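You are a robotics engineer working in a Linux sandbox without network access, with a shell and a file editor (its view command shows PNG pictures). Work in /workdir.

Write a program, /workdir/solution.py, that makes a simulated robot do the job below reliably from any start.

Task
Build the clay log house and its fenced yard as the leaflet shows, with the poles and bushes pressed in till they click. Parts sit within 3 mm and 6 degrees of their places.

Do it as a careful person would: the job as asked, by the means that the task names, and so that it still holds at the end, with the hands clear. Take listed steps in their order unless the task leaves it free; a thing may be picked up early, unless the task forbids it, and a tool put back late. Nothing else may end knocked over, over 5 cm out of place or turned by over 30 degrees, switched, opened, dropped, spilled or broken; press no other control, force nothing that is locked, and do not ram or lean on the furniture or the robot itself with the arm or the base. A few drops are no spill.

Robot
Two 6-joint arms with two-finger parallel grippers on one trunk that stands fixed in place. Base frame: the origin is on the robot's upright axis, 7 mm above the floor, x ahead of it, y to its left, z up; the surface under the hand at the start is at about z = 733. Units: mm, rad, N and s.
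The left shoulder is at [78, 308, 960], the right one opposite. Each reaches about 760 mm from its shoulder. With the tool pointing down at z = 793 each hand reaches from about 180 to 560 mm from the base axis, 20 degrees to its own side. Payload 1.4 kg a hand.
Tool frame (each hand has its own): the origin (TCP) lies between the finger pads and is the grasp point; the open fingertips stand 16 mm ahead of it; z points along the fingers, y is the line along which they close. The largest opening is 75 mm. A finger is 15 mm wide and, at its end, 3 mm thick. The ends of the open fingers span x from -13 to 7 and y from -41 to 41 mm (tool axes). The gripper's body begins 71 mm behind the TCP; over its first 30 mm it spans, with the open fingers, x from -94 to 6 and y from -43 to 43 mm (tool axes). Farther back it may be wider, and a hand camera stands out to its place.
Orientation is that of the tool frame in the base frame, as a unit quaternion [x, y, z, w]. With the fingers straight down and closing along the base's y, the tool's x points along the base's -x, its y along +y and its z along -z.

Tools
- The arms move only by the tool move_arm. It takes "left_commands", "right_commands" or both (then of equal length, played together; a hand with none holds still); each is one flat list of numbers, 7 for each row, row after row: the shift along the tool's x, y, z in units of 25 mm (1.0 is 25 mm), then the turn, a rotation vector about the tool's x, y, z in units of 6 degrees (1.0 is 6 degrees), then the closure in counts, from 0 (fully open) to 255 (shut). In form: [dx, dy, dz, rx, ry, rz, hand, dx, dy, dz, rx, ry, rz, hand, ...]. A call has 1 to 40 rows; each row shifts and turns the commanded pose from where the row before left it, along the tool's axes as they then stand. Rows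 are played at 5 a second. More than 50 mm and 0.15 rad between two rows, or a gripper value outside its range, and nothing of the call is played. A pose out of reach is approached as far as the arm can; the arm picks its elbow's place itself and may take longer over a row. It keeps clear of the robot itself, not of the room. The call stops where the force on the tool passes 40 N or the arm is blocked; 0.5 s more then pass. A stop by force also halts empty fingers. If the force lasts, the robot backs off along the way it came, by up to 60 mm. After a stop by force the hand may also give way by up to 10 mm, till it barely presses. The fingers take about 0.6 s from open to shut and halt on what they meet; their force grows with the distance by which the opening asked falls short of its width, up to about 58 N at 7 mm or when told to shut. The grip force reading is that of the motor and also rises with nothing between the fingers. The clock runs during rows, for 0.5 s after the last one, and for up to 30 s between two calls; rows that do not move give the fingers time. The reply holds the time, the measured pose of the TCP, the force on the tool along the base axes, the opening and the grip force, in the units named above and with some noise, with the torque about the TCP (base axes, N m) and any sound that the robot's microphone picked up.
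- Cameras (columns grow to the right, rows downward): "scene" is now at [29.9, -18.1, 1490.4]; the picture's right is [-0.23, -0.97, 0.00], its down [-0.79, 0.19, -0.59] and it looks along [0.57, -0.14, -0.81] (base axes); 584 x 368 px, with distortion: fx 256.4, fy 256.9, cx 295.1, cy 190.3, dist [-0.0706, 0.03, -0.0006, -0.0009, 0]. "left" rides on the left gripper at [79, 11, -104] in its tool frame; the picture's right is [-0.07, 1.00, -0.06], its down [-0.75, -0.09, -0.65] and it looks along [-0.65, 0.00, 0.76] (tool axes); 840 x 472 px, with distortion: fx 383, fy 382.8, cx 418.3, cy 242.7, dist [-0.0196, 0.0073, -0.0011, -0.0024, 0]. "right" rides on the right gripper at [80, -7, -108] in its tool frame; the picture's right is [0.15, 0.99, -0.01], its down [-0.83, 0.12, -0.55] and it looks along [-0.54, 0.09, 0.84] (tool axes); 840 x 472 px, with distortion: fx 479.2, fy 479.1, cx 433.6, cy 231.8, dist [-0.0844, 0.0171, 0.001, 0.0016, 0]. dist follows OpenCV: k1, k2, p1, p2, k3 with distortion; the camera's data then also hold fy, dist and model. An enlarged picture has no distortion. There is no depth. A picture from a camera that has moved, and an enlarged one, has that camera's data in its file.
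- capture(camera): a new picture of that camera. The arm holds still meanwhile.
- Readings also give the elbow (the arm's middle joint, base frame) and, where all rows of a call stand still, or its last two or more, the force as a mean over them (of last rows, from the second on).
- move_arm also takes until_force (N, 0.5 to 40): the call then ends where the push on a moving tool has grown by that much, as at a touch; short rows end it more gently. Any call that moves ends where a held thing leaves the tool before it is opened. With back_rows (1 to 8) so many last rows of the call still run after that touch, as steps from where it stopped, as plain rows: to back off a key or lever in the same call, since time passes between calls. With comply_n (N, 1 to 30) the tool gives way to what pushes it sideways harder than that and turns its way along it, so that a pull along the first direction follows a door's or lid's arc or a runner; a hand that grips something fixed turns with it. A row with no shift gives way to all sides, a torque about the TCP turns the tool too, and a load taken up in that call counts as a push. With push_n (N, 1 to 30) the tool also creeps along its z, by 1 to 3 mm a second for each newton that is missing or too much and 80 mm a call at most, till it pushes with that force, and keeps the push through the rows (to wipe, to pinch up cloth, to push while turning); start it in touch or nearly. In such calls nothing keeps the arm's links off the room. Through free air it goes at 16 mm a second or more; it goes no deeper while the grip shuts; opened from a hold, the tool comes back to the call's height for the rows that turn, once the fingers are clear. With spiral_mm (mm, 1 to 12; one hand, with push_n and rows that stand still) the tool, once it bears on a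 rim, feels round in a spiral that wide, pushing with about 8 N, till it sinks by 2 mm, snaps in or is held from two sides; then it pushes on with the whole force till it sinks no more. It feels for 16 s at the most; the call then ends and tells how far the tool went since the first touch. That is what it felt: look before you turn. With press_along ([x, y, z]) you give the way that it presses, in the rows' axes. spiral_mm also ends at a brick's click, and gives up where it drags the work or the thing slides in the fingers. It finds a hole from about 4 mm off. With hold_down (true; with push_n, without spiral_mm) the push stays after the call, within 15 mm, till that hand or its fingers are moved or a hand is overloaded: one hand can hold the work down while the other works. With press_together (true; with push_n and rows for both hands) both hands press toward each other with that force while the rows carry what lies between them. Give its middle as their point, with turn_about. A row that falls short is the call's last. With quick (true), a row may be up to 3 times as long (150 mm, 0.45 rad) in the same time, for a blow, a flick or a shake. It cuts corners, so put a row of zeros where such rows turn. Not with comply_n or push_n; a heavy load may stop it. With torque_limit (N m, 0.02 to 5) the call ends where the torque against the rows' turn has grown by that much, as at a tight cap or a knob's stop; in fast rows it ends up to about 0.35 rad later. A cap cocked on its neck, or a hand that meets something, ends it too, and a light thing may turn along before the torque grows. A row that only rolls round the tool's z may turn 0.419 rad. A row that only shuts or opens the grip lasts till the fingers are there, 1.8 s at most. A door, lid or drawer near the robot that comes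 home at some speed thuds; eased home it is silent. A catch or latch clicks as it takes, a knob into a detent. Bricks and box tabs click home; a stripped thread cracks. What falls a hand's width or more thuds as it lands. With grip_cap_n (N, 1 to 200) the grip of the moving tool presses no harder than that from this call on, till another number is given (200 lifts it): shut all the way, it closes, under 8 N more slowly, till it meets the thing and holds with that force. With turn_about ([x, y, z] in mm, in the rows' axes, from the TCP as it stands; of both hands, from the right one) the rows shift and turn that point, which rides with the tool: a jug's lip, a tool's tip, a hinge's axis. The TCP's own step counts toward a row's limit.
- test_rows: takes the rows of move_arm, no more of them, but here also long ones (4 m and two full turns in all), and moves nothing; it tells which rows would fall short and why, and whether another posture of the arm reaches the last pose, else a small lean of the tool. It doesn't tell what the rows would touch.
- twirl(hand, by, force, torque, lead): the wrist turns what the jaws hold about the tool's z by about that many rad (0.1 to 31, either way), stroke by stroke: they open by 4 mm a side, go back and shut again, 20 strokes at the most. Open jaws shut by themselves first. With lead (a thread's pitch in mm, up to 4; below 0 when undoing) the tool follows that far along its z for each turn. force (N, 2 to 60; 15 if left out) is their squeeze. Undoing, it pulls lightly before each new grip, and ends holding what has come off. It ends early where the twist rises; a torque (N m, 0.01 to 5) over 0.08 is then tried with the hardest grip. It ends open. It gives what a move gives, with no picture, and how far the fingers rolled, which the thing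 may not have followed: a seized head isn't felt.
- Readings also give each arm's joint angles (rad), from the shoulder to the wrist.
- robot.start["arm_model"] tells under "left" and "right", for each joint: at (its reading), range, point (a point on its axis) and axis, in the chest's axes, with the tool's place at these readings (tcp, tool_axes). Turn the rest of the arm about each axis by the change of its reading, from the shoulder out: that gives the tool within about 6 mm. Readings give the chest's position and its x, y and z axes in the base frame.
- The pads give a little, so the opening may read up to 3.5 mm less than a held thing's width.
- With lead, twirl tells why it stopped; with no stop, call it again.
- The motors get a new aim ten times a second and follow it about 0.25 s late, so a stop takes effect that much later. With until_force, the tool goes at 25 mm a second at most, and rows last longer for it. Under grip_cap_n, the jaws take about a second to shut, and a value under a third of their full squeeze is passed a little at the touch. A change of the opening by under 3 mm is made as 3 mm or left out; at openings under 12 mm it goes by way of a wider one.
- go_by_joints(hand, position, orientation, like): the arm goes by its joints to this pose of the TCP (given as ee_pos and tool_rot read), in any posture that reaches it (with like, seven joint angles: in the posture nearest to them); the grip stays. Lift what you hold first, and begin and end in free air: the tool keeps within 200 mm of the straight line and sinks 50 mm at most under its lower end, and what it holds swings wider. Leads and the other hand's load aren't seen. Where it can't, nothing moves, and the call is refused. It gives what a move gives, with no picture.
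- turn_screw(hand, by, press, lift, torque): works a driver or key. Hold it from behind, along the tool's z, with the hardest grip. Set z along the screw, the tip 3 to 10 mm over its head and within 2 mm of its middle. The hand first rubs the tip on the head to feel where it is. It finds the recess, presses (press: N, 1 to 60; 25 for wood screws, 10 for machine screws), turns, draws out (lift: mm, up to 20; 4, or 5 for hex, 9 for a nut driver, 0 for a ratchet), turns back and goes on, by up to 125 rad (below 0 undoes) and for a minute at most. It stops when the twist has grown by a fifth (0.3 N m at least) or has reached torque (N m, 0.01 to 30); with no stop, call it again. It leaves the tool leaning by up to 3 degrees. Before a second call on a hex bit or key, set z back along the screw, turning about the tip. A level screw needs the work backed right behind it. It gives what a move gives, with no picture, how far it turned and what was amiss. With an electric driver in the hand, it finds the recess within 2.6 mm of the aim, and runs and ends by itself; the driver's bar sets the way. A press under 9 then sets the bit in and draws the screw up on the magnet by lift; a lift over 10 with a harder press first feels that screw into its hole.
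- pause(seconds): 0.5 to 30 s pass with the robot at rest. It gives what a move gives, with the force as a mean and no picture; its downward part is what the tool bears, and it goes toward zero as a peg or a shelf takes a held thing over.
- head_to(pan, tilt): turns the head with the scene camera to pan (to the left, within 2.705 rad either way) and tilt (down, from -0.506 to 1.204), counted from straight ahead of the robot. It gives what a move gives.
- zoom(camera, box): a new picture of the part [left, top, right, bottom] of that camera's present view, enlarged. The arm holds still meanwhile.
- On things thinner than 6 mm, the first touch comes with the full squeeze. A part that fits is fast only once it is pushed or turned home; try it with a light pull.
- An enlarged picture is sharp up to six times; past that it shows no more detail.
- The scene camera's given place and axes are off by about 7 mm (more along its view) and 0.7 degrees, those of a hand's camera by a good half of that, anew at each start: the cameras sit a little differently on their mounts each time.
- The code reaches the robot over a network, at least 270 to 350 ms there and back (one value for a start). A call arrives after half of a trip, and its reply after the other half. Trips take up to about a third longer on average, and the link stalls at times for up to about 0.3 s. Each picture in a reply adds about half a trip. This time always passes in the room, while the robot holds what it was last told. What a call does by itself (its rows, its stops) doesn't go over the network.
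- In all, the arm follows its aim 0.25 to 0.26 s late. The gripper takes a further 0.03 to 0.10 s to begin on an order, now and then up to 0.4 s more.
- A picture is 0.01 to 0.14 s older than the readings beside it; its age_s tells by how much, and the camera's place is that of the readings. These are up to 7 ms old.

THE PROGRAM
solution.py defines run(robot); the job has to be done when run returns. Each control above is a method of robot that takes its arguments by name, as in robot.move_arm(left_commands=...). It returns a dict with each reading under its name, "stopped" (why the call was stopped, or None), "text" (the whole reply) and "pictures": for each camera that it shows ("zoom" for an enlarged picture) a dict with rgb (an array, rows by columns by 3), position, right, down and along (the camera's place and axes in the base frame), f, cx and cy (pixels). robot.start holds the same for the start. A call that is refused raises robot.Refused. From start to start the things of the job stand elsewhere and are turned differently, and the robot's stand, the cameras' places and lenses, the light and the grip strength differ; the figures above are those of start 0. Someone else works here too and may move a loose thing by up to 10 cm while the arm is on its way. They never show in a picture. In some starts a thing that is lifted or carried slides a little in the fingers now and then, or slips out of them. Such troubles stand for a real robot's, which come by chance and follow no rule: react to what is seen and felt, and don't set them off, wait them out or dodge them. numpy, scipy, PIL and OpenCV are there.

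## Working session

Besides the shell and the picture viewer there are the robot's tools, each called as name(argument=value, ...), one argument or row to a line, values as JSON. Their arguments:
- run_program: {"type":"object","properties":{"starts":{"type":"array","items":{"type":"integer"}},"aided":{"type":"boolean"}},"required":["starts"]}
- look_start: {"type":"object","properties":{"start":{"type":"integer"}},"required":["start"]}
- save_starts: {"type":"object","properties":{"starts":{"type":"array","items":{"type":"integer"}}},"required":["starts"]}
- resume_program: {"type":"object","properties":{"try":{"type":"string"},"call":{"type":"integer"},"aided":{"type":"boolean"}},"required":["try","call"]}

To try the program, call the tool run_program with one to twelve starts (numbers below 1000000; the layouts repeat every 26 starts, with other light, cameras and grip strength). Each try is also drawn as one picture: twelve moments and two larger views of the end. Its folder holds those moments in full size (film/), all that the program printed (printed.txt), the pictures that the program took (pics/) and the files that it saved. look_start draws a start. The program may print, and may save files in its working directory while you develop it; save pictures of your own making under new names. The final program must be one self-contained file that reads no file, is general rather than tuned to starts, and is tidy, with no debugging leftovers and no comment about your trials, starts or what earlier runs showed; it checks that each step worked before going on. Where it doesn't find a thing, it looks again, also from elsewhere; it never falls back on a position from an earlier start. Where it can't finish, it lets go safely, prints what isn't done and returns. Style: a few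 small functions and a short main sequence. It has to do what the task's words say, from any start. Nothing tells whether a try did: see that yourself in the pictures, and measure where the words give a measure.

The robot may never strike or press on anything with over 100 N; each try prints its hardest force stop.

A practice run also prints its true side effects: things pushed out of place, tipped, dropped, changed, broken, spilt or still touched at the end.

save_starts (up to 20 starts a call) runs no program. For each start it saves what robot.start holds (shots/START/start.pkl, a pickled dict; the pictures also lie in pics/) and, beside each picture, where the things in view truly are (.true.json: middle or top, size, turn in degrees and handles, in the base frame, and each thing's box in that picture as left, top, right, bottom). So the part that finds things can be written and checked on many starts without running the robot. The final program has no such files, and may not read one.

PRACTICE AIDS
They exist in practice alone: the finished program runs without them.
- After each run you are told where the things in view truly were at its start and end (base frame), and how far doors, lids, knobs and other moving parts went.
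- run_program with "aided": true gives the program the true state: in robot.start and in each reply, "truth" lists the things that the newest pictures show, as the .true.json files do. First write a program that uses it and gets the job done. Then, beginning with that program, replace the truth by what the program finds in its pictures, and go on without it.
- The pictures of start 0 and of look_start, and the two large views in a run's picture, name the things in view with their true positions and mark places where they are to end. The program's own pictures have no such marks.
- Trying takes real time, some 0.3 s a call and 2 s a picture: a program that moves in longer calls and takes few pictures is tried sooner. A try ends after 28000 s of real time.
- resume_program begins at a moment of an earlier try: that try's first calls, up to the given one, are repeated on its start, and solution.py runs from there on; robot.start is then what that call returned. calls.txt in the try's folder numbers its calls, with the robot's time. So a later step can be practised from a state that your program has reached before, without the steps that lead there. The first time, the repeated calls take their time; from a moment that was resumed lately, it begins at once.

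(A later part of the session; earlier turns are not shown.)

```bash
cd /workdir && sed -n 1000,1450p solution.py
```

```text
        values = view.colours[view.mask([apply(pose, piece) for piece in pieces]) > view.cover][:, 0]
        return values.mean() if len(values) else np.nan

    (ridge, *verges), contrasts = roof_moss(), [-1]
    for view in views:
        eye = unit(apply(inv(pose), view.pose[:3, 3]))
        shown = [verge for verge in verges if eye @ (0, 0.6 * np.sign(verge[0, 1]), 0.8) > 0.25]
        bare, mossy = ([verge * (-1, 1, 1) for verge in shown], shown) if shown else (roof_slopes(), [ridge])
        contrasts.append(redness(view, bare) - redness(view, mossy))
    return max(0, 0.1 - np.nanmax(contrasts))


def facing(view, pose):
    """How squarely a camera looks at a part's face."""
    return abs(unit(apply(inv(pose), view.pose[:3, 3]))[1])


def face_on(views, pose):
    return max(views, key=lambda view: facing(view, pose))


def knob_up(view, pose):
    """A door's pose, turned end for end if its yellow knob shows below its middle."""
    def shine(pose):
        face = 3 * np.sign(apply(inv(pose), view.pose[:3, 3])[1])
        _, green, blue = view.rgb[view.mask([apply(pose, block((-4, 4), [face], (11, 17)))]) > view.cover].T + 10.0
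        return np.percentile(green - blue, 97) / np.median(green) if len(green) > 20 else 0

    turned = pose @ shift(z=18) @ turn('y', 180)
    return turned if facing(view, pose) > 0.4 and shine(turned) > max(shine(pose) + 0.3, 0.9) else pose


def rated(views, kind, guess, spread, foot=WHOLE, trust=0):
    """A part's score near a guess, and the part as fitted; in wrong colours it keeps only the share trust."""
    score, pose = fit(views, kind, guess, spread, foot)
    thing = Thing(kind, pose)
    doubt = colour_doubt(face_on(views, pose), thing, foot) + (verge_doubt(views, pose) if kind == 'roof half' else 0)
    return score * (trust + (1 - trust) / (1 + (doubt / 0.15) ** 2)), thing


def table_colour(plan):
    """The colour round the boards, and how far each pixel is from them."""
    away = cv2.distanceTransform(1 - plan.cover, cv2.DIST_L2, 3)
    return np.median(plan.colours[abs(away - 40) < 30], 0), away


def paper_and_cloth(plan):
    """Marks what is as white as the leaflet, or blue, with the print between."""
    far, hues = plan.rgb[:230, 400:1200, 2], plan.colours[..., :2]
    white = np.median(hues[:230, 400:1200][far >= np.percentile(far, 85)], 0)
    tints, wood = hues - white, table_colour(plan)[0][:2] - white
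    pale = (tints[..., 0] < 0.06) & (tints[..., 1] > -0.1) & (tints @ wood < 0.4 * wood @ wood) & (plan.cover == 0)
    pale = cv2.morphologyEx(pale.astype(np.uint8), cv2.MORPH_OPEN, np.ones((7, 7)))
    return cv2.dilate(cv2.morphologyEx(pale, cv2.MORPH_CLOSE, np.ones((81, 81))), np.ones((9, 9)))


def table_top(plan):
    """Marks the table, as far as it has the colour that it has round the boards."""
    wood, away = table_colour(plan)
    alike = (norm(blur(plan.colours, 3) - wood, axis=2) < 0.09) & (away < 280)
    alike = cv2.morphologyEx(alike.astype(np.uint8), cv2.MORPH_OPEN, np.ones((15, 15))) | (away < 30)
    labels = cv2.connectedComponents(alike)[1]
    corners = cv2.convexHull(np.argwhere(labels == np.median(labels[away == 0]))[:, ::-1].astype(np.int32))
    return cv2.fillConvexPoly(np.zeros_like(plan.cover), corners, 1)


def find_room_wall(plan, height):
    """The wall that rises at the table's left edge, and its window sill."""
    ahead, across = np.mgrid[-200:200:8, 370:800:2]
    best = (0.04, 800, 0)
    for slope in np.arange(-0.4, 0.4, 0.008):
        points = np.dstack([500 + ahead, np.minimum(across + slope * ahead, 795), np.full(ahead.shape, height)])
        strips = sample(plan.colours, plan.project(points))
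        steps = np.percentile(norm(strips[:, 3:] - strips[:, :-3], axis=2), 20, axis=0)
        best = max(best, (steps.max(), across[0, steps.argmax() + 1], slope))
    pose = shift(500, best[1], height) @ turn('z', heading((1, best[2])))
    return [Thing('room wall', pose), Thing('window sill', pose)]


def find_rack(plan, kind, height):
    turns = range(0, 180 if kind == 'wall rack' else 360, 2)
    rough = search(plan, kind, [shift(480, 0, height) @ turn('z', yaw) for yaw in turns], 700, 3)[0][1]
    poses = [rough @ turn('z', flip + yaw / 2) for flip in (0, 180) for yaw in range(-4, 5)]
    return Thing(kind, search(plan, kind, poses, 8)[0][1])


def rims(plan, racks):
    """Marks the edges of the racks and of the slots, which look like those of a part."""
    areas = [plan.mask([piece]) for piece in racks[0].pieces + racks[1].pieces[:1]]
    return np.max([cv2.morphologyEx(area, cv2.MORPH_GRADIENT, np.ones((6, 6))) for area in areas], 0)


def rack_near(view, rack):
    """A rack's pose, not far from where it is thought to be, or None."""
    score, pose = search(view, rack.kind, [rack.pose @ turn('z', yaw / 2) for yaw in range(-50, 51)], 50)[0]
    return pose if score > 0.3 else None


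def seated(plan, kind, seat, foot):
    """How well a part of this kind fills a seat in a rack, and that part. A wall may slide along its slot and lean."""
    def astray(pose):
        return abs((inv(seat) @ pose)[1, 3]) / 50

    play, spread = (16, (4, 1, 0.5, 4, 0.5, 1)) if kind in WALLS else (2, (1, 1, 0.5, 1, 1, 1))
    sights = sweep(plan, kind, [seat @ turn('x', spread[3] * lean) for lean in range(-4, 5)], play, 1.5, foot)
    score, part = rated([plan], kind, max(sights, key=lambda sight: sight[0] - astray(sight[1]))[1], spread, foot)
    return score * (1 - astray(part.pose) - abs(part.pose[2, 1]) / 2), part


def distinct(options, count):
    """The poses of the best few options that are unlike one another."""
    kept = []
    for _, pose in best_first(options):
        if len(kept) < count and all(norm(difference(pose, other)) > 22 for other in kept):
            kept.append(pose)
    return kept


def either_way(kind, poses):
    """The poses, and those of a like outline: a roof half turned round, a lying fence or pole end for end."""
    if kind == 'roof half':
        return poses + [pose @ turn('z', 180) for pose in poses]
    pegged, reversal = kind in ('short fence', 'long fence', 'pole'), shift(z=marks(kind)[:, 2].max()) @ DOWN
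    return poses + [pose @ reversal for pose in poses if pegged and pose[2, 2] < 0.7]


def find_loose(plan, kind, rests, height):
    """The likeliest place where a part of this kind lies about in one of these poses, with its score."""
    found = []
    for spot in product(range(90, 740, 160), range(-560, 700, 160), [height + 6]):
        if plan.project(spot)[1] < len(plan.rgb):
            found += search(plan, kind, [shift(*spot) @ rest for rest in rests], 85, 2)[:2]
    guesses = either_way(kind, distinct(found, 10))
    return best_first(rated([plan], kind, pose, (5, 5, 6, 4, 4, 5)) for pose in guesses)[0]


def doubles(part, things):
    """Whether a find is but one of these things, found once more."""
    return any(thing.kind == part.kind and norm(thing.middle - part.middle) < 17 for thing in things)


class Scene:
    """What is known of the table: the lawn with what is built on it, the racks and the parts that still wait."""

    def __init__(self, head, hands, lawn):
        self.head, self.hands, self.lawn = head, hands, lawn
        self.height = lawn.pose[2, 3] - LAWN_THICKNESS
        self.built, self.racks, self.parts, self.homes = [], [], [], {}
        self.plan, self.paper, self.table = None, None, 0  # the picture from above, and what it shows of each
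        self.latest, self.phantoms = None, []  # the part last dealt with; finds that a closer look has disproved
        self.setbacks, self.margin = 0, 15  # in the present step; by how many mm things should lie within reach
        self.fixtures = [Thing('table', shift(z=self.height)), Thing('trunk', np.eye(4)), Thing('neck', np.eye(4))]

    @property
    def house(self):
        dowels = [('dowel', shift(*foot)) for foot in DOWELS]
        return [self.lawn] + [Thing(kind, self.lawn.pose @ place) for kind, place in dowels + self.built]

    @property
    def things(self):
        return self.fixtures + self.house + self.racks + self.parts

    @property
    def missing(self):
        known = [kind for kind, _ in self.built] + [part.kind for part in self.parts]
        known += [hand.load.kind for hand in self.hands if hand.load]
        return list((Counter(KIT) - Counter(known)).elements())

    def support(self, points, inset=0):
        """The height of the table or the board under each point; a board counts from so many mm within its edge."""
        rises = [thickness * (abs(apply(inv(board.pose), points))[..., :2] + inset < HALVES[board.kind]).all(-1)
                 for board, thickness in zip([self.lawn, *self.racks], (LAWN_THICKNESS, RACK_TOP, RACK_TOP))]
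        return self.height + np.max(rises, 0)

    def on_table(self, part):
        """Whether a part rests on the table, if only with one end."""
        feet = part.points[marks(part.kind)[:, 2] < 5]
        borne = feet[self.support(feet) > self.height, :2].astype(np.float32)
        if len(borne) in (0, len(feet)):
            return len(borne) == 0
        return cv2.pointPolygonTest(cv2.convexHull(borne), part.middle[:2], True) < -2 - 6 * (part.kind == 'bush')

    def paper_in(self, ground):
        """How many square mm of paper or cloth lie on a piece of ground."""
        return cv2.countNonZero(self.plan.mask([np.insert(ground[:, 0], 2, self.height, 1)]) & self.paper)

    def riders(self, board):
        return [part for part in self.parts
                if (abs(apply(inv(board.pose), part.middle))[:2] < HALVES[board.kind]).all()]

    def way_home(self, board):
        """The shift and the turn that take a board back to where it lay at first."""
        change = difference(self.homes[board.kind], board.pose)
        return change[:2], (change[5] + 90) % 180 - 90

    def move(self, board, pose):
        """Notes that a board has gone to another place, with what is on it."""
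        change = shift(z=(board.pose - pose)[2, 3]) @ upright(pose) @ inv(board.pose)
        for thing in [*self.riders(board), board]:
            thing.pose = change @ thing.pose

    def track(self, board):
        """Looks where a board is now."""
        for times in (4.5, 3):
            view = self.head.look(board.pose[:3, 3], times)
            view.hide(all_pieces(self.house + self.fixtures[1:2]))
            seen = board.seen_in(view) if board is self.lawn else rack_near(view, board)
            if seen is not None:
                return self.move(board, seen)
        raise Lost(f'the {board.kind} is not in sight')

    def survey(self, kept=()):
        """Finds the boards anew, and the parts except these."""
        self.track(self.lawn)
        self.racks, self.parts = [], list(kept)
        self.read(self.head.plan(self.height))

    def read(self, plan):
        self.fixtures[3:] = self.fixtures[3:] or find_room_wall(plan, self.height)
        for kind in SEATS:
            plan.hide(all_pieces(self.house + self.racks))
            self.racks.append(find_rack(plan, kind, self.height))
        plan.hide(all_pieces(self.house + self.racks))
        self.plan, self.paper = plan, paper_and_cloth(plan)
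        self.table = self.table | table_top(plan)
        plan.grass = np.median(plan.colours[plan.mask(self.lawn.pieces) > plan.mask(all_pieces(self.house[1:]))], 0)
        self.gather(plan, ['roof half'], self.paper, False)
        self.gather_seated(plan, 0.25, self.phantoms)
        self.gather(plan, STANDING, self.paper, False)
        self.gather(plan, FALLEN, self.paper, True)
        self.gather_seated(plan, 0.08, [])

    def balanced(self, view):
        """The picture with the lawn's colour, which is carried over from the plan by what both show."""
        points = np.array(list(product(range(200, 750, 6), range(-700, 700, 6), [self.height])))
        own, model = [sample(some.colours, some.project(points)) for some in (view, self.plan)]
        shown = sample(view.rgb, view.project(points)).any(1)
        view.grass = self.plan.grass + (np.median((own - model)[shown], 0) if shown.any() else 0)
        return view

    def gather_seated(self, plan, least, barred):
        """Looks for the missing parts in the racks' seats; a find needs this score and may not be a barred one."""
        plan.hide(all_pieces(self.house + self.parts + self.fixtures[1:2]))
        known, options = list(self.parts), [seated(plan, kind, rack.pose @ seat, RACK_TOP + 1 - seat[2, 3])
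                                            for rack in self.racks for kinds, seat in SEATS[rack.kind]
                                            for kind in kinds if kind in self.missing]
        for score, part in best_first(options):
            free = all(norm((part.middle - other.middle)[:2]) > (17 if other in known else 35)
                       for other in self.parts if other.kind != 'roof half')
            if score > least and free and part.kind in self.missing and not doubles(part, barred):
                self.parts.append(part)

    def gather(self, plan, kinds, ignored, fallen):
        """Looks for the missing parts of these kinds anywhere in a plan, standing or fallen over."""
        for kind in kinds:
            rests = attitudes(kind, FALLEN[kind], 6) if fallen else [turn('z', yaw) for yaw in STANDING[kind]]
            while kind in self.missing:
                plan.hide(all_pieces(self.house[fallen:] + self.parts + self.phantoms + self.fixtures[1:2]))
                plan.cover |= ignored | rims(plan, self.racks)
                score, part = find_loose(plan, kind, rests, self.height)
                if score < (0.5 if kind in WALLS and not fallen else 0.17):
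                    break
                if kind == 'bush':
                    part.pose = shift(*(part.pose @ BALL_MIDDLE)[:3, 3] - (0, 0, 12)) @ ball_lying()
                self.bed(plan, part)
                (self.phantoms if doubles(part, self.house + self.parts) else self.parts).append(part)

    def bed(self, plan, part):
        """Moves a part along the line of sight onto the table, and then onto any board that is in its way there."""
        for inset in (np.inf, 4):
            points = np.vstack(part.pieces)
            rise = (self.support(points, inset) - points[:, 2]).max()
            part.pose[:3, 3] = plan.ground(part.pose[:3, 3], part.pose[2, 3] + rise)


# ---------------------------------------------------------------- keeping clear

FACETS = unit(np.array([(x, y, z) for x, y, z in product((-3, 0, 3), (-3, 0, 3), (-4, 0, 4))
                        if 0 < np.count_nonzero((x, y, z)) < 3], float))


@lru_cache(None)
def extents(kind):
    return (np.vstack(pieces_of(kind, np.eye(4))) @ FACETS.T).max(0)


@lru_cache(None)
def hand_balls(opening):
    """Middles and radii of balls that fill the fingers, the gripper's body and the camera."""
    balls = [(-44, 0, -140, 45), (*CAMERA, 30), (35, 0, -125, 25), *product((-62, -26), (-32, 32), [-100], [36])]
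    for z, side in product((14.5, 11, 7, 2, -4, -11, -19, -28, -38, -50), (-1, 1)):
        radius, back = np.interp(z, (-60, 16), (12.5, 1.5)), np.interp(z, (-60, -32, 16), (-94, -50, -6))
        balls += [(x, side * (opening / 2 + radius), z, radius) for x in np.linspace(back + radius, 7 - radius, 5)]
    return np.array(balls)


def arm_balls(arm, angles, *openings):
    balls, links = np.vstack([hand_balls(round(opening)) for opening in openings]), arm.links(angles)
    limbs, elbow = np.insert(np.linspace(links[:-1], links[1:], 5)[1:].reshape(-1, 3), 3, 45, 1), (*links[1], 82)
    return np.vstack([np.c_[apply(arm.forward(angles), balls[:, :3]), balls[:, 3]], limbs, elbow])


def hand_pieces(tool, width):
    """The fingers and the gripper's body, for hiding in pictures."""
    finger = np.vstack([block((back, 7), (0, thick), (z,)) for back, thick, z in ((-7, 3, 16), (-50, 17, -32))])
    root = np.vstack([finger[4:], block((-94, 7), (0, 28), (-60, -75))])
    jaws = [(piece + (0, width / 2 + 0.5, 0)) * (1, side, 1) for piece in (finger, root) for side in (-1, 1)]
    return [apply(tool, piece) for piece in (*jaws, block((-94, 6), (-45, 45), (-71, -110)))]


def cut_off(piece, heights):
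    """What of a convex piece lies over a plane, given its corners' heights over that."""
    over, under = heights > 0, heights <= 0
    shares = heights[over, None] / (heights[over, None] - heights[under])
    return np.vstack([piece[over], *piece[over, None] + shares[..., None] * (piece[under] - piece[over, None])])


def screens(thing, others, eye):
    """What of the other things may stand between a thing and an eye."""
    corners, eye, found = np.vstack(pieces_of(thing.kind, np.eye(4))), apply(inv(thing.pose), eye), []
    for piece, axis in product(all_pieces(others), np.vstack([np.eye(3), -np.eye(3)])):
        level = (corners @ axis).max()
        heights = apply(inv(thing.pose), piece) @ axis - level
        if eye @ axis > level and heights.max() > 0:
            found.append(cut_off(piece, heights))
    return found


def gap_between(balls, others):
    return (norm(balls[:, None, :3] - others[:, :3], axis=2) - balls[:, 3:] - others[:, 3]).min(1)


class Obstacles:
    """Things, each wrapped in a few planes; they may be taken to give by some mm."""

    def __init__(self, things, left_out=None, give=0):
        self.planes = np.array([np.c_[FACETS, give - extents(thing.kind)] @ inv(thing.pose)
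                                for thing in things if thing is not left_out])

    def gaps(self, points):
        return (self.planes @ np.insert(points, 3, 1, 1).T).max(1).min(0)

    def clearance(self, balls):
        """The least gap to any ball; the large ones have to keep farther off."""
        return (self.gaps(balls[:, :3]) - 1.25 * balls[:, 3]).min()

    def bear(self, part):
        """Whether a part touches something without being sunk in it."""
        return self.gaps(np.vstack(part.pieces)).min() < 7 and (self.gaps(part.points + (0, 0, 4)) < -1).mean() < 0.3


# ---------------------------------------------------------------- choosing grips

GRIPS = {  # thickness, height of the fingertips, and their places along the part
    'lower side wall': (11, 18, (0, -15, 15)), 'window wall': (11, 10, (0, -15, 15)), 'gable': (11, 38, (0, -14, 14)),
    'plain end wall': (11, 19, (0, -20, 20)), 'doorway wall': (11, 19, (-21, 21)), 'door': (6, 11, (0,)),
    'short fence': (6.4, 9, (0,)), 'long fence': (6.4, 6, (-11, 11)), 'pole': (12, 36, (0,)), 'dowel': (4, 22, (0,)),
    'beam': (10, 1.5, (0, -10, 10)), 'roof half': (12, 49.5, (0, -10, 10)), 'bush': (22, 12, (0,))}
ALONG, UPWARD = turn('z', 90), turn('x', 90)
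PINCHES = {  # more places for the fingers, to lift a part that has fallen over and to pass it on; they close along y
    'lower side wall': [(spot @ UPWARD, 36) for spot in pair(17, 0, 18)],
    'window wall': [(spot @ UPWARD, 27) for spot in pair(17, 0, 13.5)],
    **dict.fromkeys(('plain end wall', 'doorway wall'), [(spot @ UPWARD, 36) for spot in pair(24, 0, 18)]),
    'gable': [(shift(z=31) @ UPWARD, 62), *((spot, 11) for spot in pair(28, 0, 18))],
    'door': [(shift(z=-3) @ ALONG, 20), (shift(z=19) @ ALONG, 20), (shift(z=9) @ UPWARD, 34)],
    'short fence': [(shift(z=12) @ ALONG, 47), *((spot @ UPWARD, 39) for spot in pair(19, 0, 11.5))],
    'long fence': [(spot @ UPWARD, width) for x, z, width in ((36, 11.5, 39), (12, 15.5, 24))
                   for spot in pair(x, 0, z)],
    'pole': [(shift(z=z), 12) for z in (9, 26)],
    'beam': [(spot, 10) for spot in pair(28, 0, 5)],
    'roof half': [(spot, width) for side in (-1, 1) for middle in [shift(0, side * 36, 21) @ turn('x', -side * 37)]
                  for spot, width in ((middle @ ALONG, 50), (middle @ UPWARD, 5))],
    'bush': [(BALL_MIDDLE @ turn('z', yaw), 22) for yaw in range(0, 180, 30)]}
ROUND, CLICKING, LYING = ('pole', 'bush', 'dowel'), ('pole', 'bush'), ('beam', 'roof half', 'bush')
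PITCHES = (-30, -20, -10, 0, 10, 20, 30, 38, 46, 53)
DOOR_PITCHES = (10, 13, 16)  # at which the fingers fit between the dowels


class Grip:
    """The tool's pose in a part's frame, the width that it holds, and how much less sure it is than the best."""

    def __init__(self, pose, width, cost, spare=16, approach=None):
        self.pose, self.width, self.opening, self.cost = pose, width, min(width + spare, 75), cost
        self.approach = approach or self  # how the tool stands before the fingers shut

    @cached_property
    def narrow(self):
        """The same with the fingers opened less, for tight places."""
        return Grip(self.pose, self.width, self.cost + 5, 6)

    @cached_property
    def headroom(self):
        """How far the fingertips stay above the part's foot."""
        return apply(self.pose, block((-6, 7), (-self.width / 2 - 3, self.width / 2 + 3), [16]))[:, 2].min()


def fingers_at(spot, yaw, pitch, beyond=0):
    """The tool's pose when it comes from above at this yaw and pitch, with the fingertips so far beyond a spot."""
    return spot @ turn('z', yaw) @ turn('y', -pitch) @ DOWN @ shift(z=beyond - 16)


def backed(tool, distance):
    """The pose from which the fingers come to this one: from above if they slide in that way, or else from behind."""
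    return shift(z=distance) @ tool if abs(tool[2, 1]) < 0.2 and tool[2, 2] < -0.5 else tool @ shift(z=-distance)


Hold = namedtuple('Hold', 'cost arm grip part pose')  # an arm with a grip on a part that is in this pose


@lru_cache(None)
def grips_for(kind):
    width, height, offsets = GRIPS[kind]
    if kind == 'bush':
        return [Grip(fingers_at(inv(ball_lying()) @ shift(z=height), yaw, pitch, 3.8) @ shift(x=-1.8), width, 0)
                for yaw in range(0, 360, 15) for pitch in PITCHES]
    grips = [Grip(fingers_at(turn('z', yaw) @ shift(offset, 0, height + abs(pitch) / 12), 0, pitch), width, rank)
             for yaw in range(0, 360, 30 if kind in ROUND else 180)
             for pitch in (DOOR_PITCHES if kind == 'door' else PITCHES) for rank, offset in enumerate(offsets)]
    if kind == 'roof half':
        grips += [Grip(fingers_at(shift(0, y, 42 - 0.75 * abs(y)), yaw, pitch), 50, 8 + abs(y) / 10)
                  for y, yaw, pitch in product((-30, 0, 30), (-90, 90), PITCHES)]
    return grips


@lru_cache(None)
def any_grips(kind):
    """The grips and the pinches, wide and narrow."""
    pinches = [Grip(fingers_at(spot, yaw, pitch, 4.5 - 2.5 * abs(np.sin(np.radians(2 * pitch)))), width, 1)
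               for (spot, width), yaw, pitch in product(PINCHES[kind], (0, 180), range(-180, 180, 15))]
    body = np.insert(marks(kind), 3, 2.5, 1)
    grips = grips_for(kind) + [grip for grip in pinches if gap_between(body, finger_balls(grip)).min() > 0]
    return grips + [grip.narrow for grip in grips]


@lru_cache(None)
def slanted_grips(kind):
    """Grips approached at a slant, which reaches farther: a wall that stands free tips into line as they shut."""
    def approach(grip, slant):
        tips = apply(grip.pose, (0, 0, 16))
        depth = marks(kind)[:, 2].max() - 5 - tips[2]
        pivot, spare = shift(*tips + (0, 0, depth / 2)), 13 + depth * abs(slant) / 60
        pose = pivot @ turn('x', slant) @ inv(pivot) @ grip.pose
        return Grip(shift(z=max(0, 2 - Grip(pose, grip.width + spare, 0).headroom)) @ pose, grip.width, 0, spare)

    return [Grip(grip.pose, grip.width, grip.cost, approach=approach(grip, side * slant))
            for grip, side, slant in product(grips_for(kind), (-1, 1), (15, 25, 32, 39, 46))]


@lru_cache(None)
def finger_balls(grip):
    """The room that a hand takes up on its way to a grip."""
```

```bash
cd /workdir && sed -n 1450,1880p solution.py
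```

```text
    """The room that a hand takes up on its way to a grip."""
    balls = hand_balls(round(grip.opening))
    return np.vstack([np.c_[apply(grip.pose @ shift(z=-back), balls[:, :3]), balls[:, 3]] for back in (0, 40)])


def turns_of(kind, pose):
    """The poses that come to the same as this one."""
    step = 30 if kind in ROUND else 360 if kind == 'roof half' else 180
    return [pose @ turn('z', yaw) for yaw in range(0, 360, step)]


def from_above(tool, leaning=22):
    return tool[2, 2] < -0.5 and abs(tool[2, 1]) < np.sin(np.radians(leaning))


def awkwardness(arm, kind, pose, grip, obstacles, leaning=22):
    """How hard it is to come down to a grip on a part in this pose; infinite where it cannot be done."""
    tool = pose @ grip.pose
    poses, (pitch, lean) = [tool, backed(tool, 50)], np.degrees(np.arcsin(-tool[2, :2].clip(-1, 1)))
    slack = arm.slack(tool) if from_above(tool, leaning) else -1
    cramped = 0
    if kind in CLICKING and np.isclose(pose[2, 2], 1):  # the command for a firm push lies nearer to the trunk
        slack, cramped = min(slack, apply(tool, CAMERA)[0] - 255), max(0, 5 - grip.headroom)
    if slack < 0 or cramped > 2 or arm.slack(poses[1]) < 0:
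        return np.inf
    there, before = (arm.inverse(pose) for pose in poses)
    balls = np.vstack([arm_balls(arm, there, grip.width, grip.opening), arm_balls(arm, before, grip.opening)])
    clearance = obstacles.clearance(balls + (0, 0, 4, 0))
    if clearance < 1:
        return np.inf
    return max(0, 25 - slack) / 5 + max(0, 5 - clearance) + cramped + ((pitch - 8) / 25) ** 2 + abs(lean) / 5


def cheapest_first(options):
    return sorted((option for option in options if option[0] < np.inf), key=lambda option: option[0])


def all_holds(arms, part, grips=grips_for):
    """Every arm with every grip; after repeated setbacks their costs are varied, so that others get their turn."""
    setbacks = max(0, arms[0].scene.setbacks - 1)
    lots = np.random.default_rng(setbacks)
    return [Hold(grip.cost + setbacks * lots.random(), arm, grip, part, part.pose)
            for arm in arms for grip in grips(part.kind)]


def carried(holds, poses, obstacles, leaning=22):
    """Those of the holds that also work with the part in one of these poses, the easiest first."""
    found = []
    for hold in holds:
        costs = [awkwardness(hold.arm, hold.part.kind, pose, hold.grip, obstacles, leaning) for pose in poses]
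        found.append(hold._replace(cost=hold.cost + min(costs), pose=poses[np.argmin(costs)]))
    return cheapest_first(found)


def takings(arms, things, part, grips=grips_for, give=0):
    """The holds by which a part can be lifted from where it is; a lying one only seems to be sunk in the ground."""
    scene, obstacles = arms[0].scene, Obstacles(things, part, give)
    if obstacles.gaps(np.vstack([part.points + (0, 0, height) for height in (16, 30, 45)])).min() < -3:
        return []
    lowest = min(np.vstack(part.pieces), key=lambda point: point[2])
    pose = shift(z=np.clip(scene.support(lowest) - lowest[2], 0, 7) * (part.pose[2, 2] < 0.5)) @ part.pose
    holds = carried(all_holds(arms, part, grips), [pose], obstacles, 22 if part.kind in ROUND else 50)
    if holds or not (part.kind in WALLS and pose[2, 2] > 0.98 and scene.on_table(part)):
        return holds
    holds = all_holds(arms, part, slanted_grips)
    costs = [hold.cost + awkwardness(hold.arm, None, pose, hold.grip.approach, obstacles, 50) for hold in holds]
    return cheapest_first(hold._replace(cost=cost) for hold, cost in zip(holds, costs))


def moves(arms, things, parts, targets):
    """The ways to take one of the parts to one of the targets, the easiest first."""
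    return cheapest_first(chain(*(carried(takings(arms, things, part), targets, Obstacles(things, part))
                                  for part in parts)))


MEETINGS = np.array([shift(x, y, 970) @ turn('z', yaw) @ turn('x', roll)
                     for roll, x, y, yaw in product((0, -35, 35), (430, 340), (0, -130, 130), range(0, 360, 15))])


@lru_cache(None)
def meeting_slacks(arm, grip):
    return np.array([min(arm.slack(tool), arm.slack(backed(tool, 50)), 40)
                     if tool[2, 2] < 0.3 and tool[0, 2] > -0.5 else 0 for tool in MEETINGS @ grip.pose])


def meeting(holds, obstacles):
    """A pose of the part in which two hands can have these holds on it at once, or None."""
    def apart(balls):
        return gap_between(*(some * (1, 1, 1, 1.2) for some in balls)).min() > 3

    if apart(finger_balls(hold.grip) for hold in holds):
        slacks = np.minimum(*(meeting_slacks(hold.arm, hold.grip) for hold in holds))
        for _, pose in best_first(zip(slacks[slacks > 15], MEETINGS[slacks > 15]))[:9:4]:
            balls = [np.vstack([arm_balls(arm, arm.inverse(backed(pose @ grip.pose, back)), opening)
                                for back, opening in ((0, grip.opening), (25, grip.opening), (50, 75))])
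                     for _, arm, grip, *_ in holds]
            if apart(balls) and obstacles.clearance(np.vstack(balls)) > 10:
                return pose
    return None


def passings(holds, onward, obstacles):
    """Ways to pass a part from one of the holds to an onward one, which has the meeting's pose; the easiest first."""
    for hold, other in sorted(product(holds, onward), key=lambda two: two[0].cost + two[1].cost):
        giving = hold._replace(grip=hold.grip.narrow)
        if hold.arm is not other.arm and (pose := meeting((giving, other), obstacles)) is not None:
            yield hold, other._replace(pose=pose)


def way_across(arms, holds, seats, obstacles):
    """The first passing from hand to hand on a way from one of the holds to a seat, or None. A bush is too small."""
    if not holds or holds[0].part.kind == 'bush':
        return None
    onward = carried(all_holds(arms, holds[0].part), seats, obstacles)
    for passing in passings(holds, onward, obstacles):
        return passing
    between = [hold for hold in all_holds(arms, holds[0].part, any_grips) if hold.grip.cost < 5 and onward]
    firsts = passings(holds[:12], between, obstacles)
    return next((two for two in firsts if any(passings(two[1:], onward, obstacles))), None)


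# ---------------------------------------------------------------- choosing places

def footprint(things, ways=((0, 0),), margin=0):
    """The ground that things cover at these shifts and between them."""
    corners = np.vstack(all_pieces(things))[:, :2].astype(np.float32)
    offsets = np.array(ways)[:, None] + margin * FACETS[:, :2]
    return cv2.convexHull((cv2.convexHull(corners) + offsets.reshape(-1, 2)).reshape(-1, 2).astype(np.float32))


def overlap(ground, other, before=None):
    """Whether two pieces of ground overlap, or do so more than the first did before."""
    earlier = 0 if before is None else cv2.intersectConvexConvex(before, other)[0]
    return cv2.intersectConvexConvex(ground, other)[0] > earlier + 150


def resting_places(scene, part, lanes, attitude=None):
    """Poses, each with a cost, in which a part lies free on the table or the yard rack, outside these lanes."""
    def corners(ground):
        return scene.plan.project(np.insert(ground[:, 0], 2, scene.height, 1)).round().astype(np.int32)

    free, found = (scene.table > scene.paper).astype(np.uint8), []
    others = [other for other in [scene.lawn, scene.racks[0], *scene.parts] if other is not part]
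    for ground in [*lanes, *(footprint([other]) for other in others)]:
        cv2.fillConvexPoly(free, corners(ground), 0)
    cv2.polylines(free, [corners(footprint(scene.racks[1:]))], True, 0, 3)
    room = cv2.distanceTransform(free, cv2.DIST_L2, 3)
    spots = np.array(list(product(range(240, 600, 15), range(-600, 601, 15), [scene.height])))
    if attitude is None:
        attitude = ball_lying() if part.kind == 'bush' else np.eye(4)
    for yaw in range(0, 360, 30):
        rest = turn('z', yaw) @ attitude
        rooms = sample(room, scene.plan.project(spots[:, None] + apply(rest, marks(part.kind)) * (1, 1, 0))).min(1)
        costs = (45 - rooms).clip(0) / 8 + norm(spots - part.pose[:3, 3], axis=1) / 150
        found += [(cost, shift(*spot[:2], scene.support(spot)) @ rest)
                  for cost, spot in zip(costs[rooms > 12], spots[rooms > 12])]
    return cheapest_first(found)


def way_to_rest(holds, places, obstacles, onward=None):
    """The easiest way to lay a part down at one of the places, or None; an onward hold has to work from there."""
    best, holds = [], [hold for hold in holds if places and from_above(places[0][1] @ hold.grip.pose)]
    for cost, pose in places:
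        if best and cost + holds[0].cost > best[0].cost - 3:
            break
        near = [[hold for hold in group if 170 < norm((pose[:3, 3] - hold.arm.shoulder)[:2]) < 520][:40]
                for group in (holds, onward or [])]
        there = carried(near[0], [pose], obstacles)[:1] if near[1] or not onward else []
        further = carried(near[1], [pose], obstacles) if there and onward else []
        if there and (further or not onward):
            cost += further[0].cost - onward[0].cost if onward else 0
            best = cheapest_first([*best, there[0]._replace(cost=there[0].cost + cost)])
    return best[0] if best else None


def overreach(arm, kind, pose, ways):
    """By how many mm a part is too far off for an arm, roughly, at each of these shifts."""
    sight = pose[:2, 3] + ways - arm.shoulder[:2]
    lengthwise = 0.7 if kind in ROUND else (unit(sight) @ pose[:2, 0]) ** 2
    return norm(sight, axis=1) - 480 - 75 * lengthwise


def nearer(arms, thing):
    return min(arms, key=lambda arm: norm(thing.pose[:3, 3] - arm.shoulder))


def handy(scene, arm, kind, poses, others, limit):
    """Whether an arm holds a part with ease in one of these poses."""
    obstacles = Obstacles(scene.fixtures + others)
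    return any(grip.cost + awkwardness(arm, kind, pose, grip, obstacles) < limit * 15 / scene.margin
               for grip in grips_for(kind) for pose in poses)


def lawn_ways(scene, arms):
    """Shifts of the lawn, the best first, each with its cost: the arms should reach the places of their parts.

    A place that is too far off is left to the other arm, but neither gets at one that is too near the trunk.
    """
    ways = np.vstack([(0, 0), list(product(range(310, 450, 10), range(-140, 180, 10))) - scene.lawn.pose[:2, 3]])
    excess, house, fine, possible = [np.full(len(ways), -scene.margin)], scene.house, True, True
    for kind, place in list(chain(*STEPS))[len(scene.built):]:
        pose = scene.lawn.pose @ place
        source = next((part for part in scene.parts if part.kind == kind == 'bush'), scene.racks[kind not in WALLS])
        seats, too_near = turns_of(kind, pose), 255 - pose[0, 3] - ways[:, 0]
        excess += [overreach(nearer(arms, source), kind, pose, ways), too_near, 5 * too_near - 10]
        fine = fine and handy(scene, nearer(arms, source), kind, seats, house, 1.5)
        possible = possible and any(handy(scene, arm, kind, seats, house, np.inf) for arm in arms)
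        house.append(Thing(kind, pose))
    excess[0][0] += 300 * (not possible)
    return rated_ways(ways, np.max(excess, 0) + scene.margin, fine)


def rack_ways(scene, arms, rack):
    """Shifts of a rack, the best first, each with its cost: its parts should come within reach."""
    arm, parts = nearer(arms, rack), scene.riders(rack)
    ways = np.array(list(product(range(-200, 41, 10), range(-120, 121, 10))))
    points = apply(rack.pose @ shift(z=-RACK_TOP), marks('wall rack')) + np.insert(ways, 2, 0, 1)[:, None]
    overhang = (sample(1 - scene.table, scene.plan.project(points), 1) + (points[..., 0] < 215)).sum(1)
    swept = np.array([scene.paper_in(footprint([rack], [(0, 0), way])) for way in ways])
    ways = ways[(overhang <= overhang[~ways.any(1)]) & (swept < swept.min() + 800)]
    excess = [overreach(arm, part.kind, part.pose, ways) + scene.margin - 30 for part in parts]
    fine = all(handy(scene, arm, part.kind, [part.pose], [rack], 4) for part in parts)
    return rated_ways(ways, 2 * np.max([np.zeros(len(ways)), *excess], 0), fine)


def rated_ways(ways, excess, fine):
    """A board that is fine where it lies may stay at no cost; very short ways are left out."""
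    lengths = norm(ways, axis=1)
    costs = np.where(lengths > 0, excess + lengths / 20 + 8, excess * (not fine))
    return sorted((cost, tuple(way)) for cost, way in zip(costs, ways) if not 0 < norm(way) < 20)


def arrangement(scene, arms):
    """The shifts that bring the lawn and the racks within reach, in an order in which they do not meet."""
    def swept(board, *ways):
        return cv2.convexHull(np.vstack([grounds[board] + np.float32(way) for way in ways]))

    def meet(way, rack, own, first):
        onset, beyond = 15 * unit(np.array(way)), own + 15 * unit(np.array(own))
        return (any(way) and overlap(swept(lawn, onset, way), swept(rack, own if first else (0, 0)))
                or any(own) and overlap(swept(rack, beyond - own, beyond), swept(lawn, (0, 0) if first else way)))

    lawn, best, least = scene.lawn, [], np.inf
    grounds = {board: footprint([board]) for board in (lawn, *scene.racks)}
    options = {rack: rack_ways(scene, arms, rack) for rack in scene.racks}
    for total, way in lawn_ways(scene, arms):
        if total >= least:
            break
        moves = [(lawn, way)]
        for rack in scene.racks:
            for (cost, own), first in product(options[rack], (False, True)):
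                if not meet(way, rack, own, first):
                    moves.insert(0 if first else len(moves), (rack, own))
                    total += cost
                    break
        if len(moves) == 3 and total < least:
            best, least = moves, total
    return [(board, np.array(way)) for board, way in best if any(way)]


# ---------------------------------------------------------------- moving about, looking and taking

LOW_VIEWS = [*product((260, 320, 400, 480), (25, 35, 50))]  # the camera's distance and dip
HIGH_VIEWS = [*product((220, 280), (45, 60, 75)), (340, 35), (420, 35)]


class Hand(Arm):
    """An arm at work in the scene."""

    def __init__(self, robot, name):
        super().__init__(robot, name)
        self.scene = self.other = self.load = self.grip = None
        self.error = np.eye(4)  # takes the arm's poses to where its camera finds them, beside the lawn

    @property
    def tool(self):
        return self.error @ self.pose

    @property
    def held(self):
        return Thing(self.load.kind, self.tool @ self.load.pose)

    @property
    def true_grip(self):
        return Grip(inv(self.load.pose), self.grip.width, 0)

    @property
    def hold(self):
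        slid = norm(untwist(self.load.pose @ self.grip.pose)) > 7
        return Hold(0, self, self.true_grip if slid else Grip(self.grip.pose, self.grip.width, 0), self.held, None)

    def holding(self, pose):
        """The arm's pose that brings the load to this one."""
        return inv(self.error) @ pose @ inv(self.load.pose)

    def bulk(self):
        """The larger balls that fill the arm."""
        balls = arm_balls(self, self.angles, self.width)
        return balls[balls[:, 3] > 7]

    def room(self, angles, obstacles, others):
        """How far the arm and its load would stay from things and from the other arm."""
        balls = arm_balls(self, angles, self.width)
        apart = gap_between(balls[balls[:, 3] > 7], others).min()
        if self.load:
            balls = np.vstack([balls, np.insert(apply(self.forward(angles), self.load.points), 3, 0, 1)])
        return min(obstacles.clearance(balls), apart / 2.5 - 5, 4 * self.camera_room(angles) + 10)

    def detours(self, goal):
        """Lists of poses by way of which the tool may go to a goal, the plainest and lowest first."""
        out, back = [[end] * int(self.slack(end) > 0) for end in (self.pose, goal) @ shift(z=-70)]
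        for between in [], [self.parked], out + back, [*out, self.parked, *back]:
            for level in self.scene.height + np.array([0, 120, 170, 230, 300, 380]):
                up, over = [[shift(z=level - end[2, 3]) @ end] * int(end[2, 3] < level - 15)
                            for end in (self.pose, goal)]
                yield up + between + over
        for (first, end), way in product((([], self.pose), ([], goal), ([self.parked], goal)), FACETS):
            if self.slack(aside := shift(*90 * way) @ end) > 0:
                yield [*first, aside]

    def route(self, goal):
        """The stops on the lowest clear way to a pose, or None."""
        obstacles, others, routes = Obstacles(self.scene.things), self.other.bulk(), []
        if self.slack(goal) < -25 or self.room(self.inverse(goal), obstacles, others) < -10:
            return None
        for detour in self.detours(goal):
            stops = np.clip([*map(self.inverse, (self.pose, *detour, goal))], JOINT_LOW + 0.06, JOINT_HIGH - 0.06)
            path = np.linspace(stops[:-1], stops[1:], 14, axis=1).reshape(-1, 6)
            rooms = np.array([self.room(angles, obstacles, others) for angles in path])
            ends = [rooms[k] - 3 + 60 * norm(path - path[k], axis=1) for k in (0, -1)]
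            lack = max(0, (np.min(ends, 0).clip(max=25) - rooms).max())
            if lack == 0 or rooms.min() > min(0, rooms[0] - 3):
                highest = max(self.forward(stop)[2, 3] for stop in stops)
                routes.append((lack + bool(self.load) * highest / 25, stops[1:]))
            if lack == 0:
                break
        return cheapest_first(routes)[0][1] if routes else None

    def travel(self, *goals):
        """Goes to the first of these poses to which there is a way."""
        for goal in goals:
            stops = [] if norm(difference(goal, self.pose)) < 12 else self.route(goal)
            if stops is not None:
                for angles in stops:
                    self.jump(angles)
                return
        raise Stuck(f'the {self.name} arm finds no clear way')

    def park(self):
        self.travel(self.parked)

    def give_way(self):
        if not self.load:
            self.park()

    def viewpoints(self, thing, earlier, stands, bearings=range(-180, 180, 15)):
        """Poses from which the camera sees a thing well, and from another side than these earlier cameras."""
        points, middle, options = thing.points, thing.middle, []
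        others = np.vstack([self.other.bulk() - (0, 0, depth, 0) for depth in (0, 50)])
        obstacles, blinds = Obstacles(self.scene.things), Obstacles(self.scene.things, thing)
        fingers = arm_balls(self.other, self.other.angles, self.other.width)
        for (distance, dip), bearing in product(stands, bearings):
            pose = self.gazing(middle, distance, bearing, dip)
            if self.slack(pose) > 0 and self.room(self.inverse(pose), obstacles, others) > 25:
                eye = apply(pose, self.mount[:3, 3])
                sights = (points[:, None] + unit(eye - middle) * np.arange(12, distance, 14)[:, None]).reshape(-1, 3)
                gaps = gap_between(np.insert(sights, 3, 3, 1), fingers[fingers[:, 3] > 4])
                free = (np.minimum(blinds.gaps(sights), gaps).reshape(len(points), -1) > 0).all(1)
                alike = np.cos(np.radians([heading(middle - camera[:3, 3]) - bearing for camera in earlier]))
                options.append((5 * free.mean() - (3 + 0.7 * alike) @ alike ** 4 - distance / 200 - dip / 60
                                - 0.3 * norm(self.inverse(pose) - self.angles), pose))
        return [pose for _, pose in best_first(options)[:8]]

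    def face(self, thing, earlier, stands):
        """Goes to a good viewpoint, or as near to one as it can."""
        with suppress(Stuck):
            self.travel(*self.viewpoints(thing, earlier, stands))

    def picture(self, points):
        """A picture that takes in these points."""
        whole = View(None, self.lens, self.pose @ self.mount)
        pixels = whole.project(points).clip(0, 2 * self.lens[:2, 2])
        middle = whole.pose[:3, 3] + 200 * whole.ray((pixels.min(0) + pixels.max(0)) / 2)
        return self.look(middle, (np.ptp(pixels, axis=0) / (3.5, 2) + 1).max() / whole.scale(middle))

    def screened(self, view, thing, left_out=None):
        """The picture with the hands and whatever stands before a thing marked."""
        others = [other for other in self.scene.house[1:] + self.scene.parts if other not in (thing, left_out)]
        view.hide(screens(thing, others + self.scene.fixtures[1:2], view.pose[:3, 3])
                  + hand_pieces(view.pose @ inv(self.mount), self.width)
                  + hand_pieces(self.other.tool, self.other.width))
        return view

    def close_up(self, part, margin=25):
        return self.screened(self.picture(np.vstack(part.points[:, None] + margin * FACETS)), part)

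    def lawn_view(self, thing):
        """A picture of a thing over the lawn, with the camera located by the lawn; None if that fails."""
        lawn = self.scene.lawn
        view = self.picture(np.vstack([*thing.pieces, *lawn.pieces]))
        seen = lawn.seen_in(view)
        if seen is None:
            return None
        if norm(difference(seen, lawn.pose)) > 12:
            self.scene.move(lawn, seen)
            raise Lost('the lawn has moved')
        self.error = lawn.pose @ inv(seen)
        view.pose = self.error @ view.pose
        return view

    def examine(self, part, grip):
        """Finds a part's exact pose from two sides, and stays before it."""
        least = 0.2 if part is self.scene.latest else {'bush': 0.2, 'roof half': 0.3}.get(part.kind, 0.36)
        before, self.scene.latest = backed(part.pose @ grip.approach.pose, 50), part
        self.other.give_way()
        self.face(part, [before @ self.mount], HIGH_VIEWS)
        views = [self.close_up(part)]
        self.travel(before)
        views.append(self.close_up(part))
        spread = np.sqrt(np.square([(6, 6, 2.5), (4, 4, 5)]) @ part.pose[:3, :3] ** 2).ravel()
        locate = tipped_roof if part.kind == 'roof half' else located
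        options = [locate(views, Thing(part.kind, pose), spread, self.scene.support(part.middle))
                   for pose in ([part.pose] if self.other.load else either_way(part.kind, [part.pose]))]
        score, found = max(options, key=lambda option: option[0] + 0.04 * (option is options[0]))
        if score < least * 0.93 ** self.scene.setbacks or doubles(found, self.scene.house):
            raise Lost(f'the {part.kind} is not where it was')
        part.pose = found.pose
        if part.kind == 'door' and not self.other.load:
            part.pose = knob_up(face_on(views, part.pose), part.pose)

    def seek(self, part):
```

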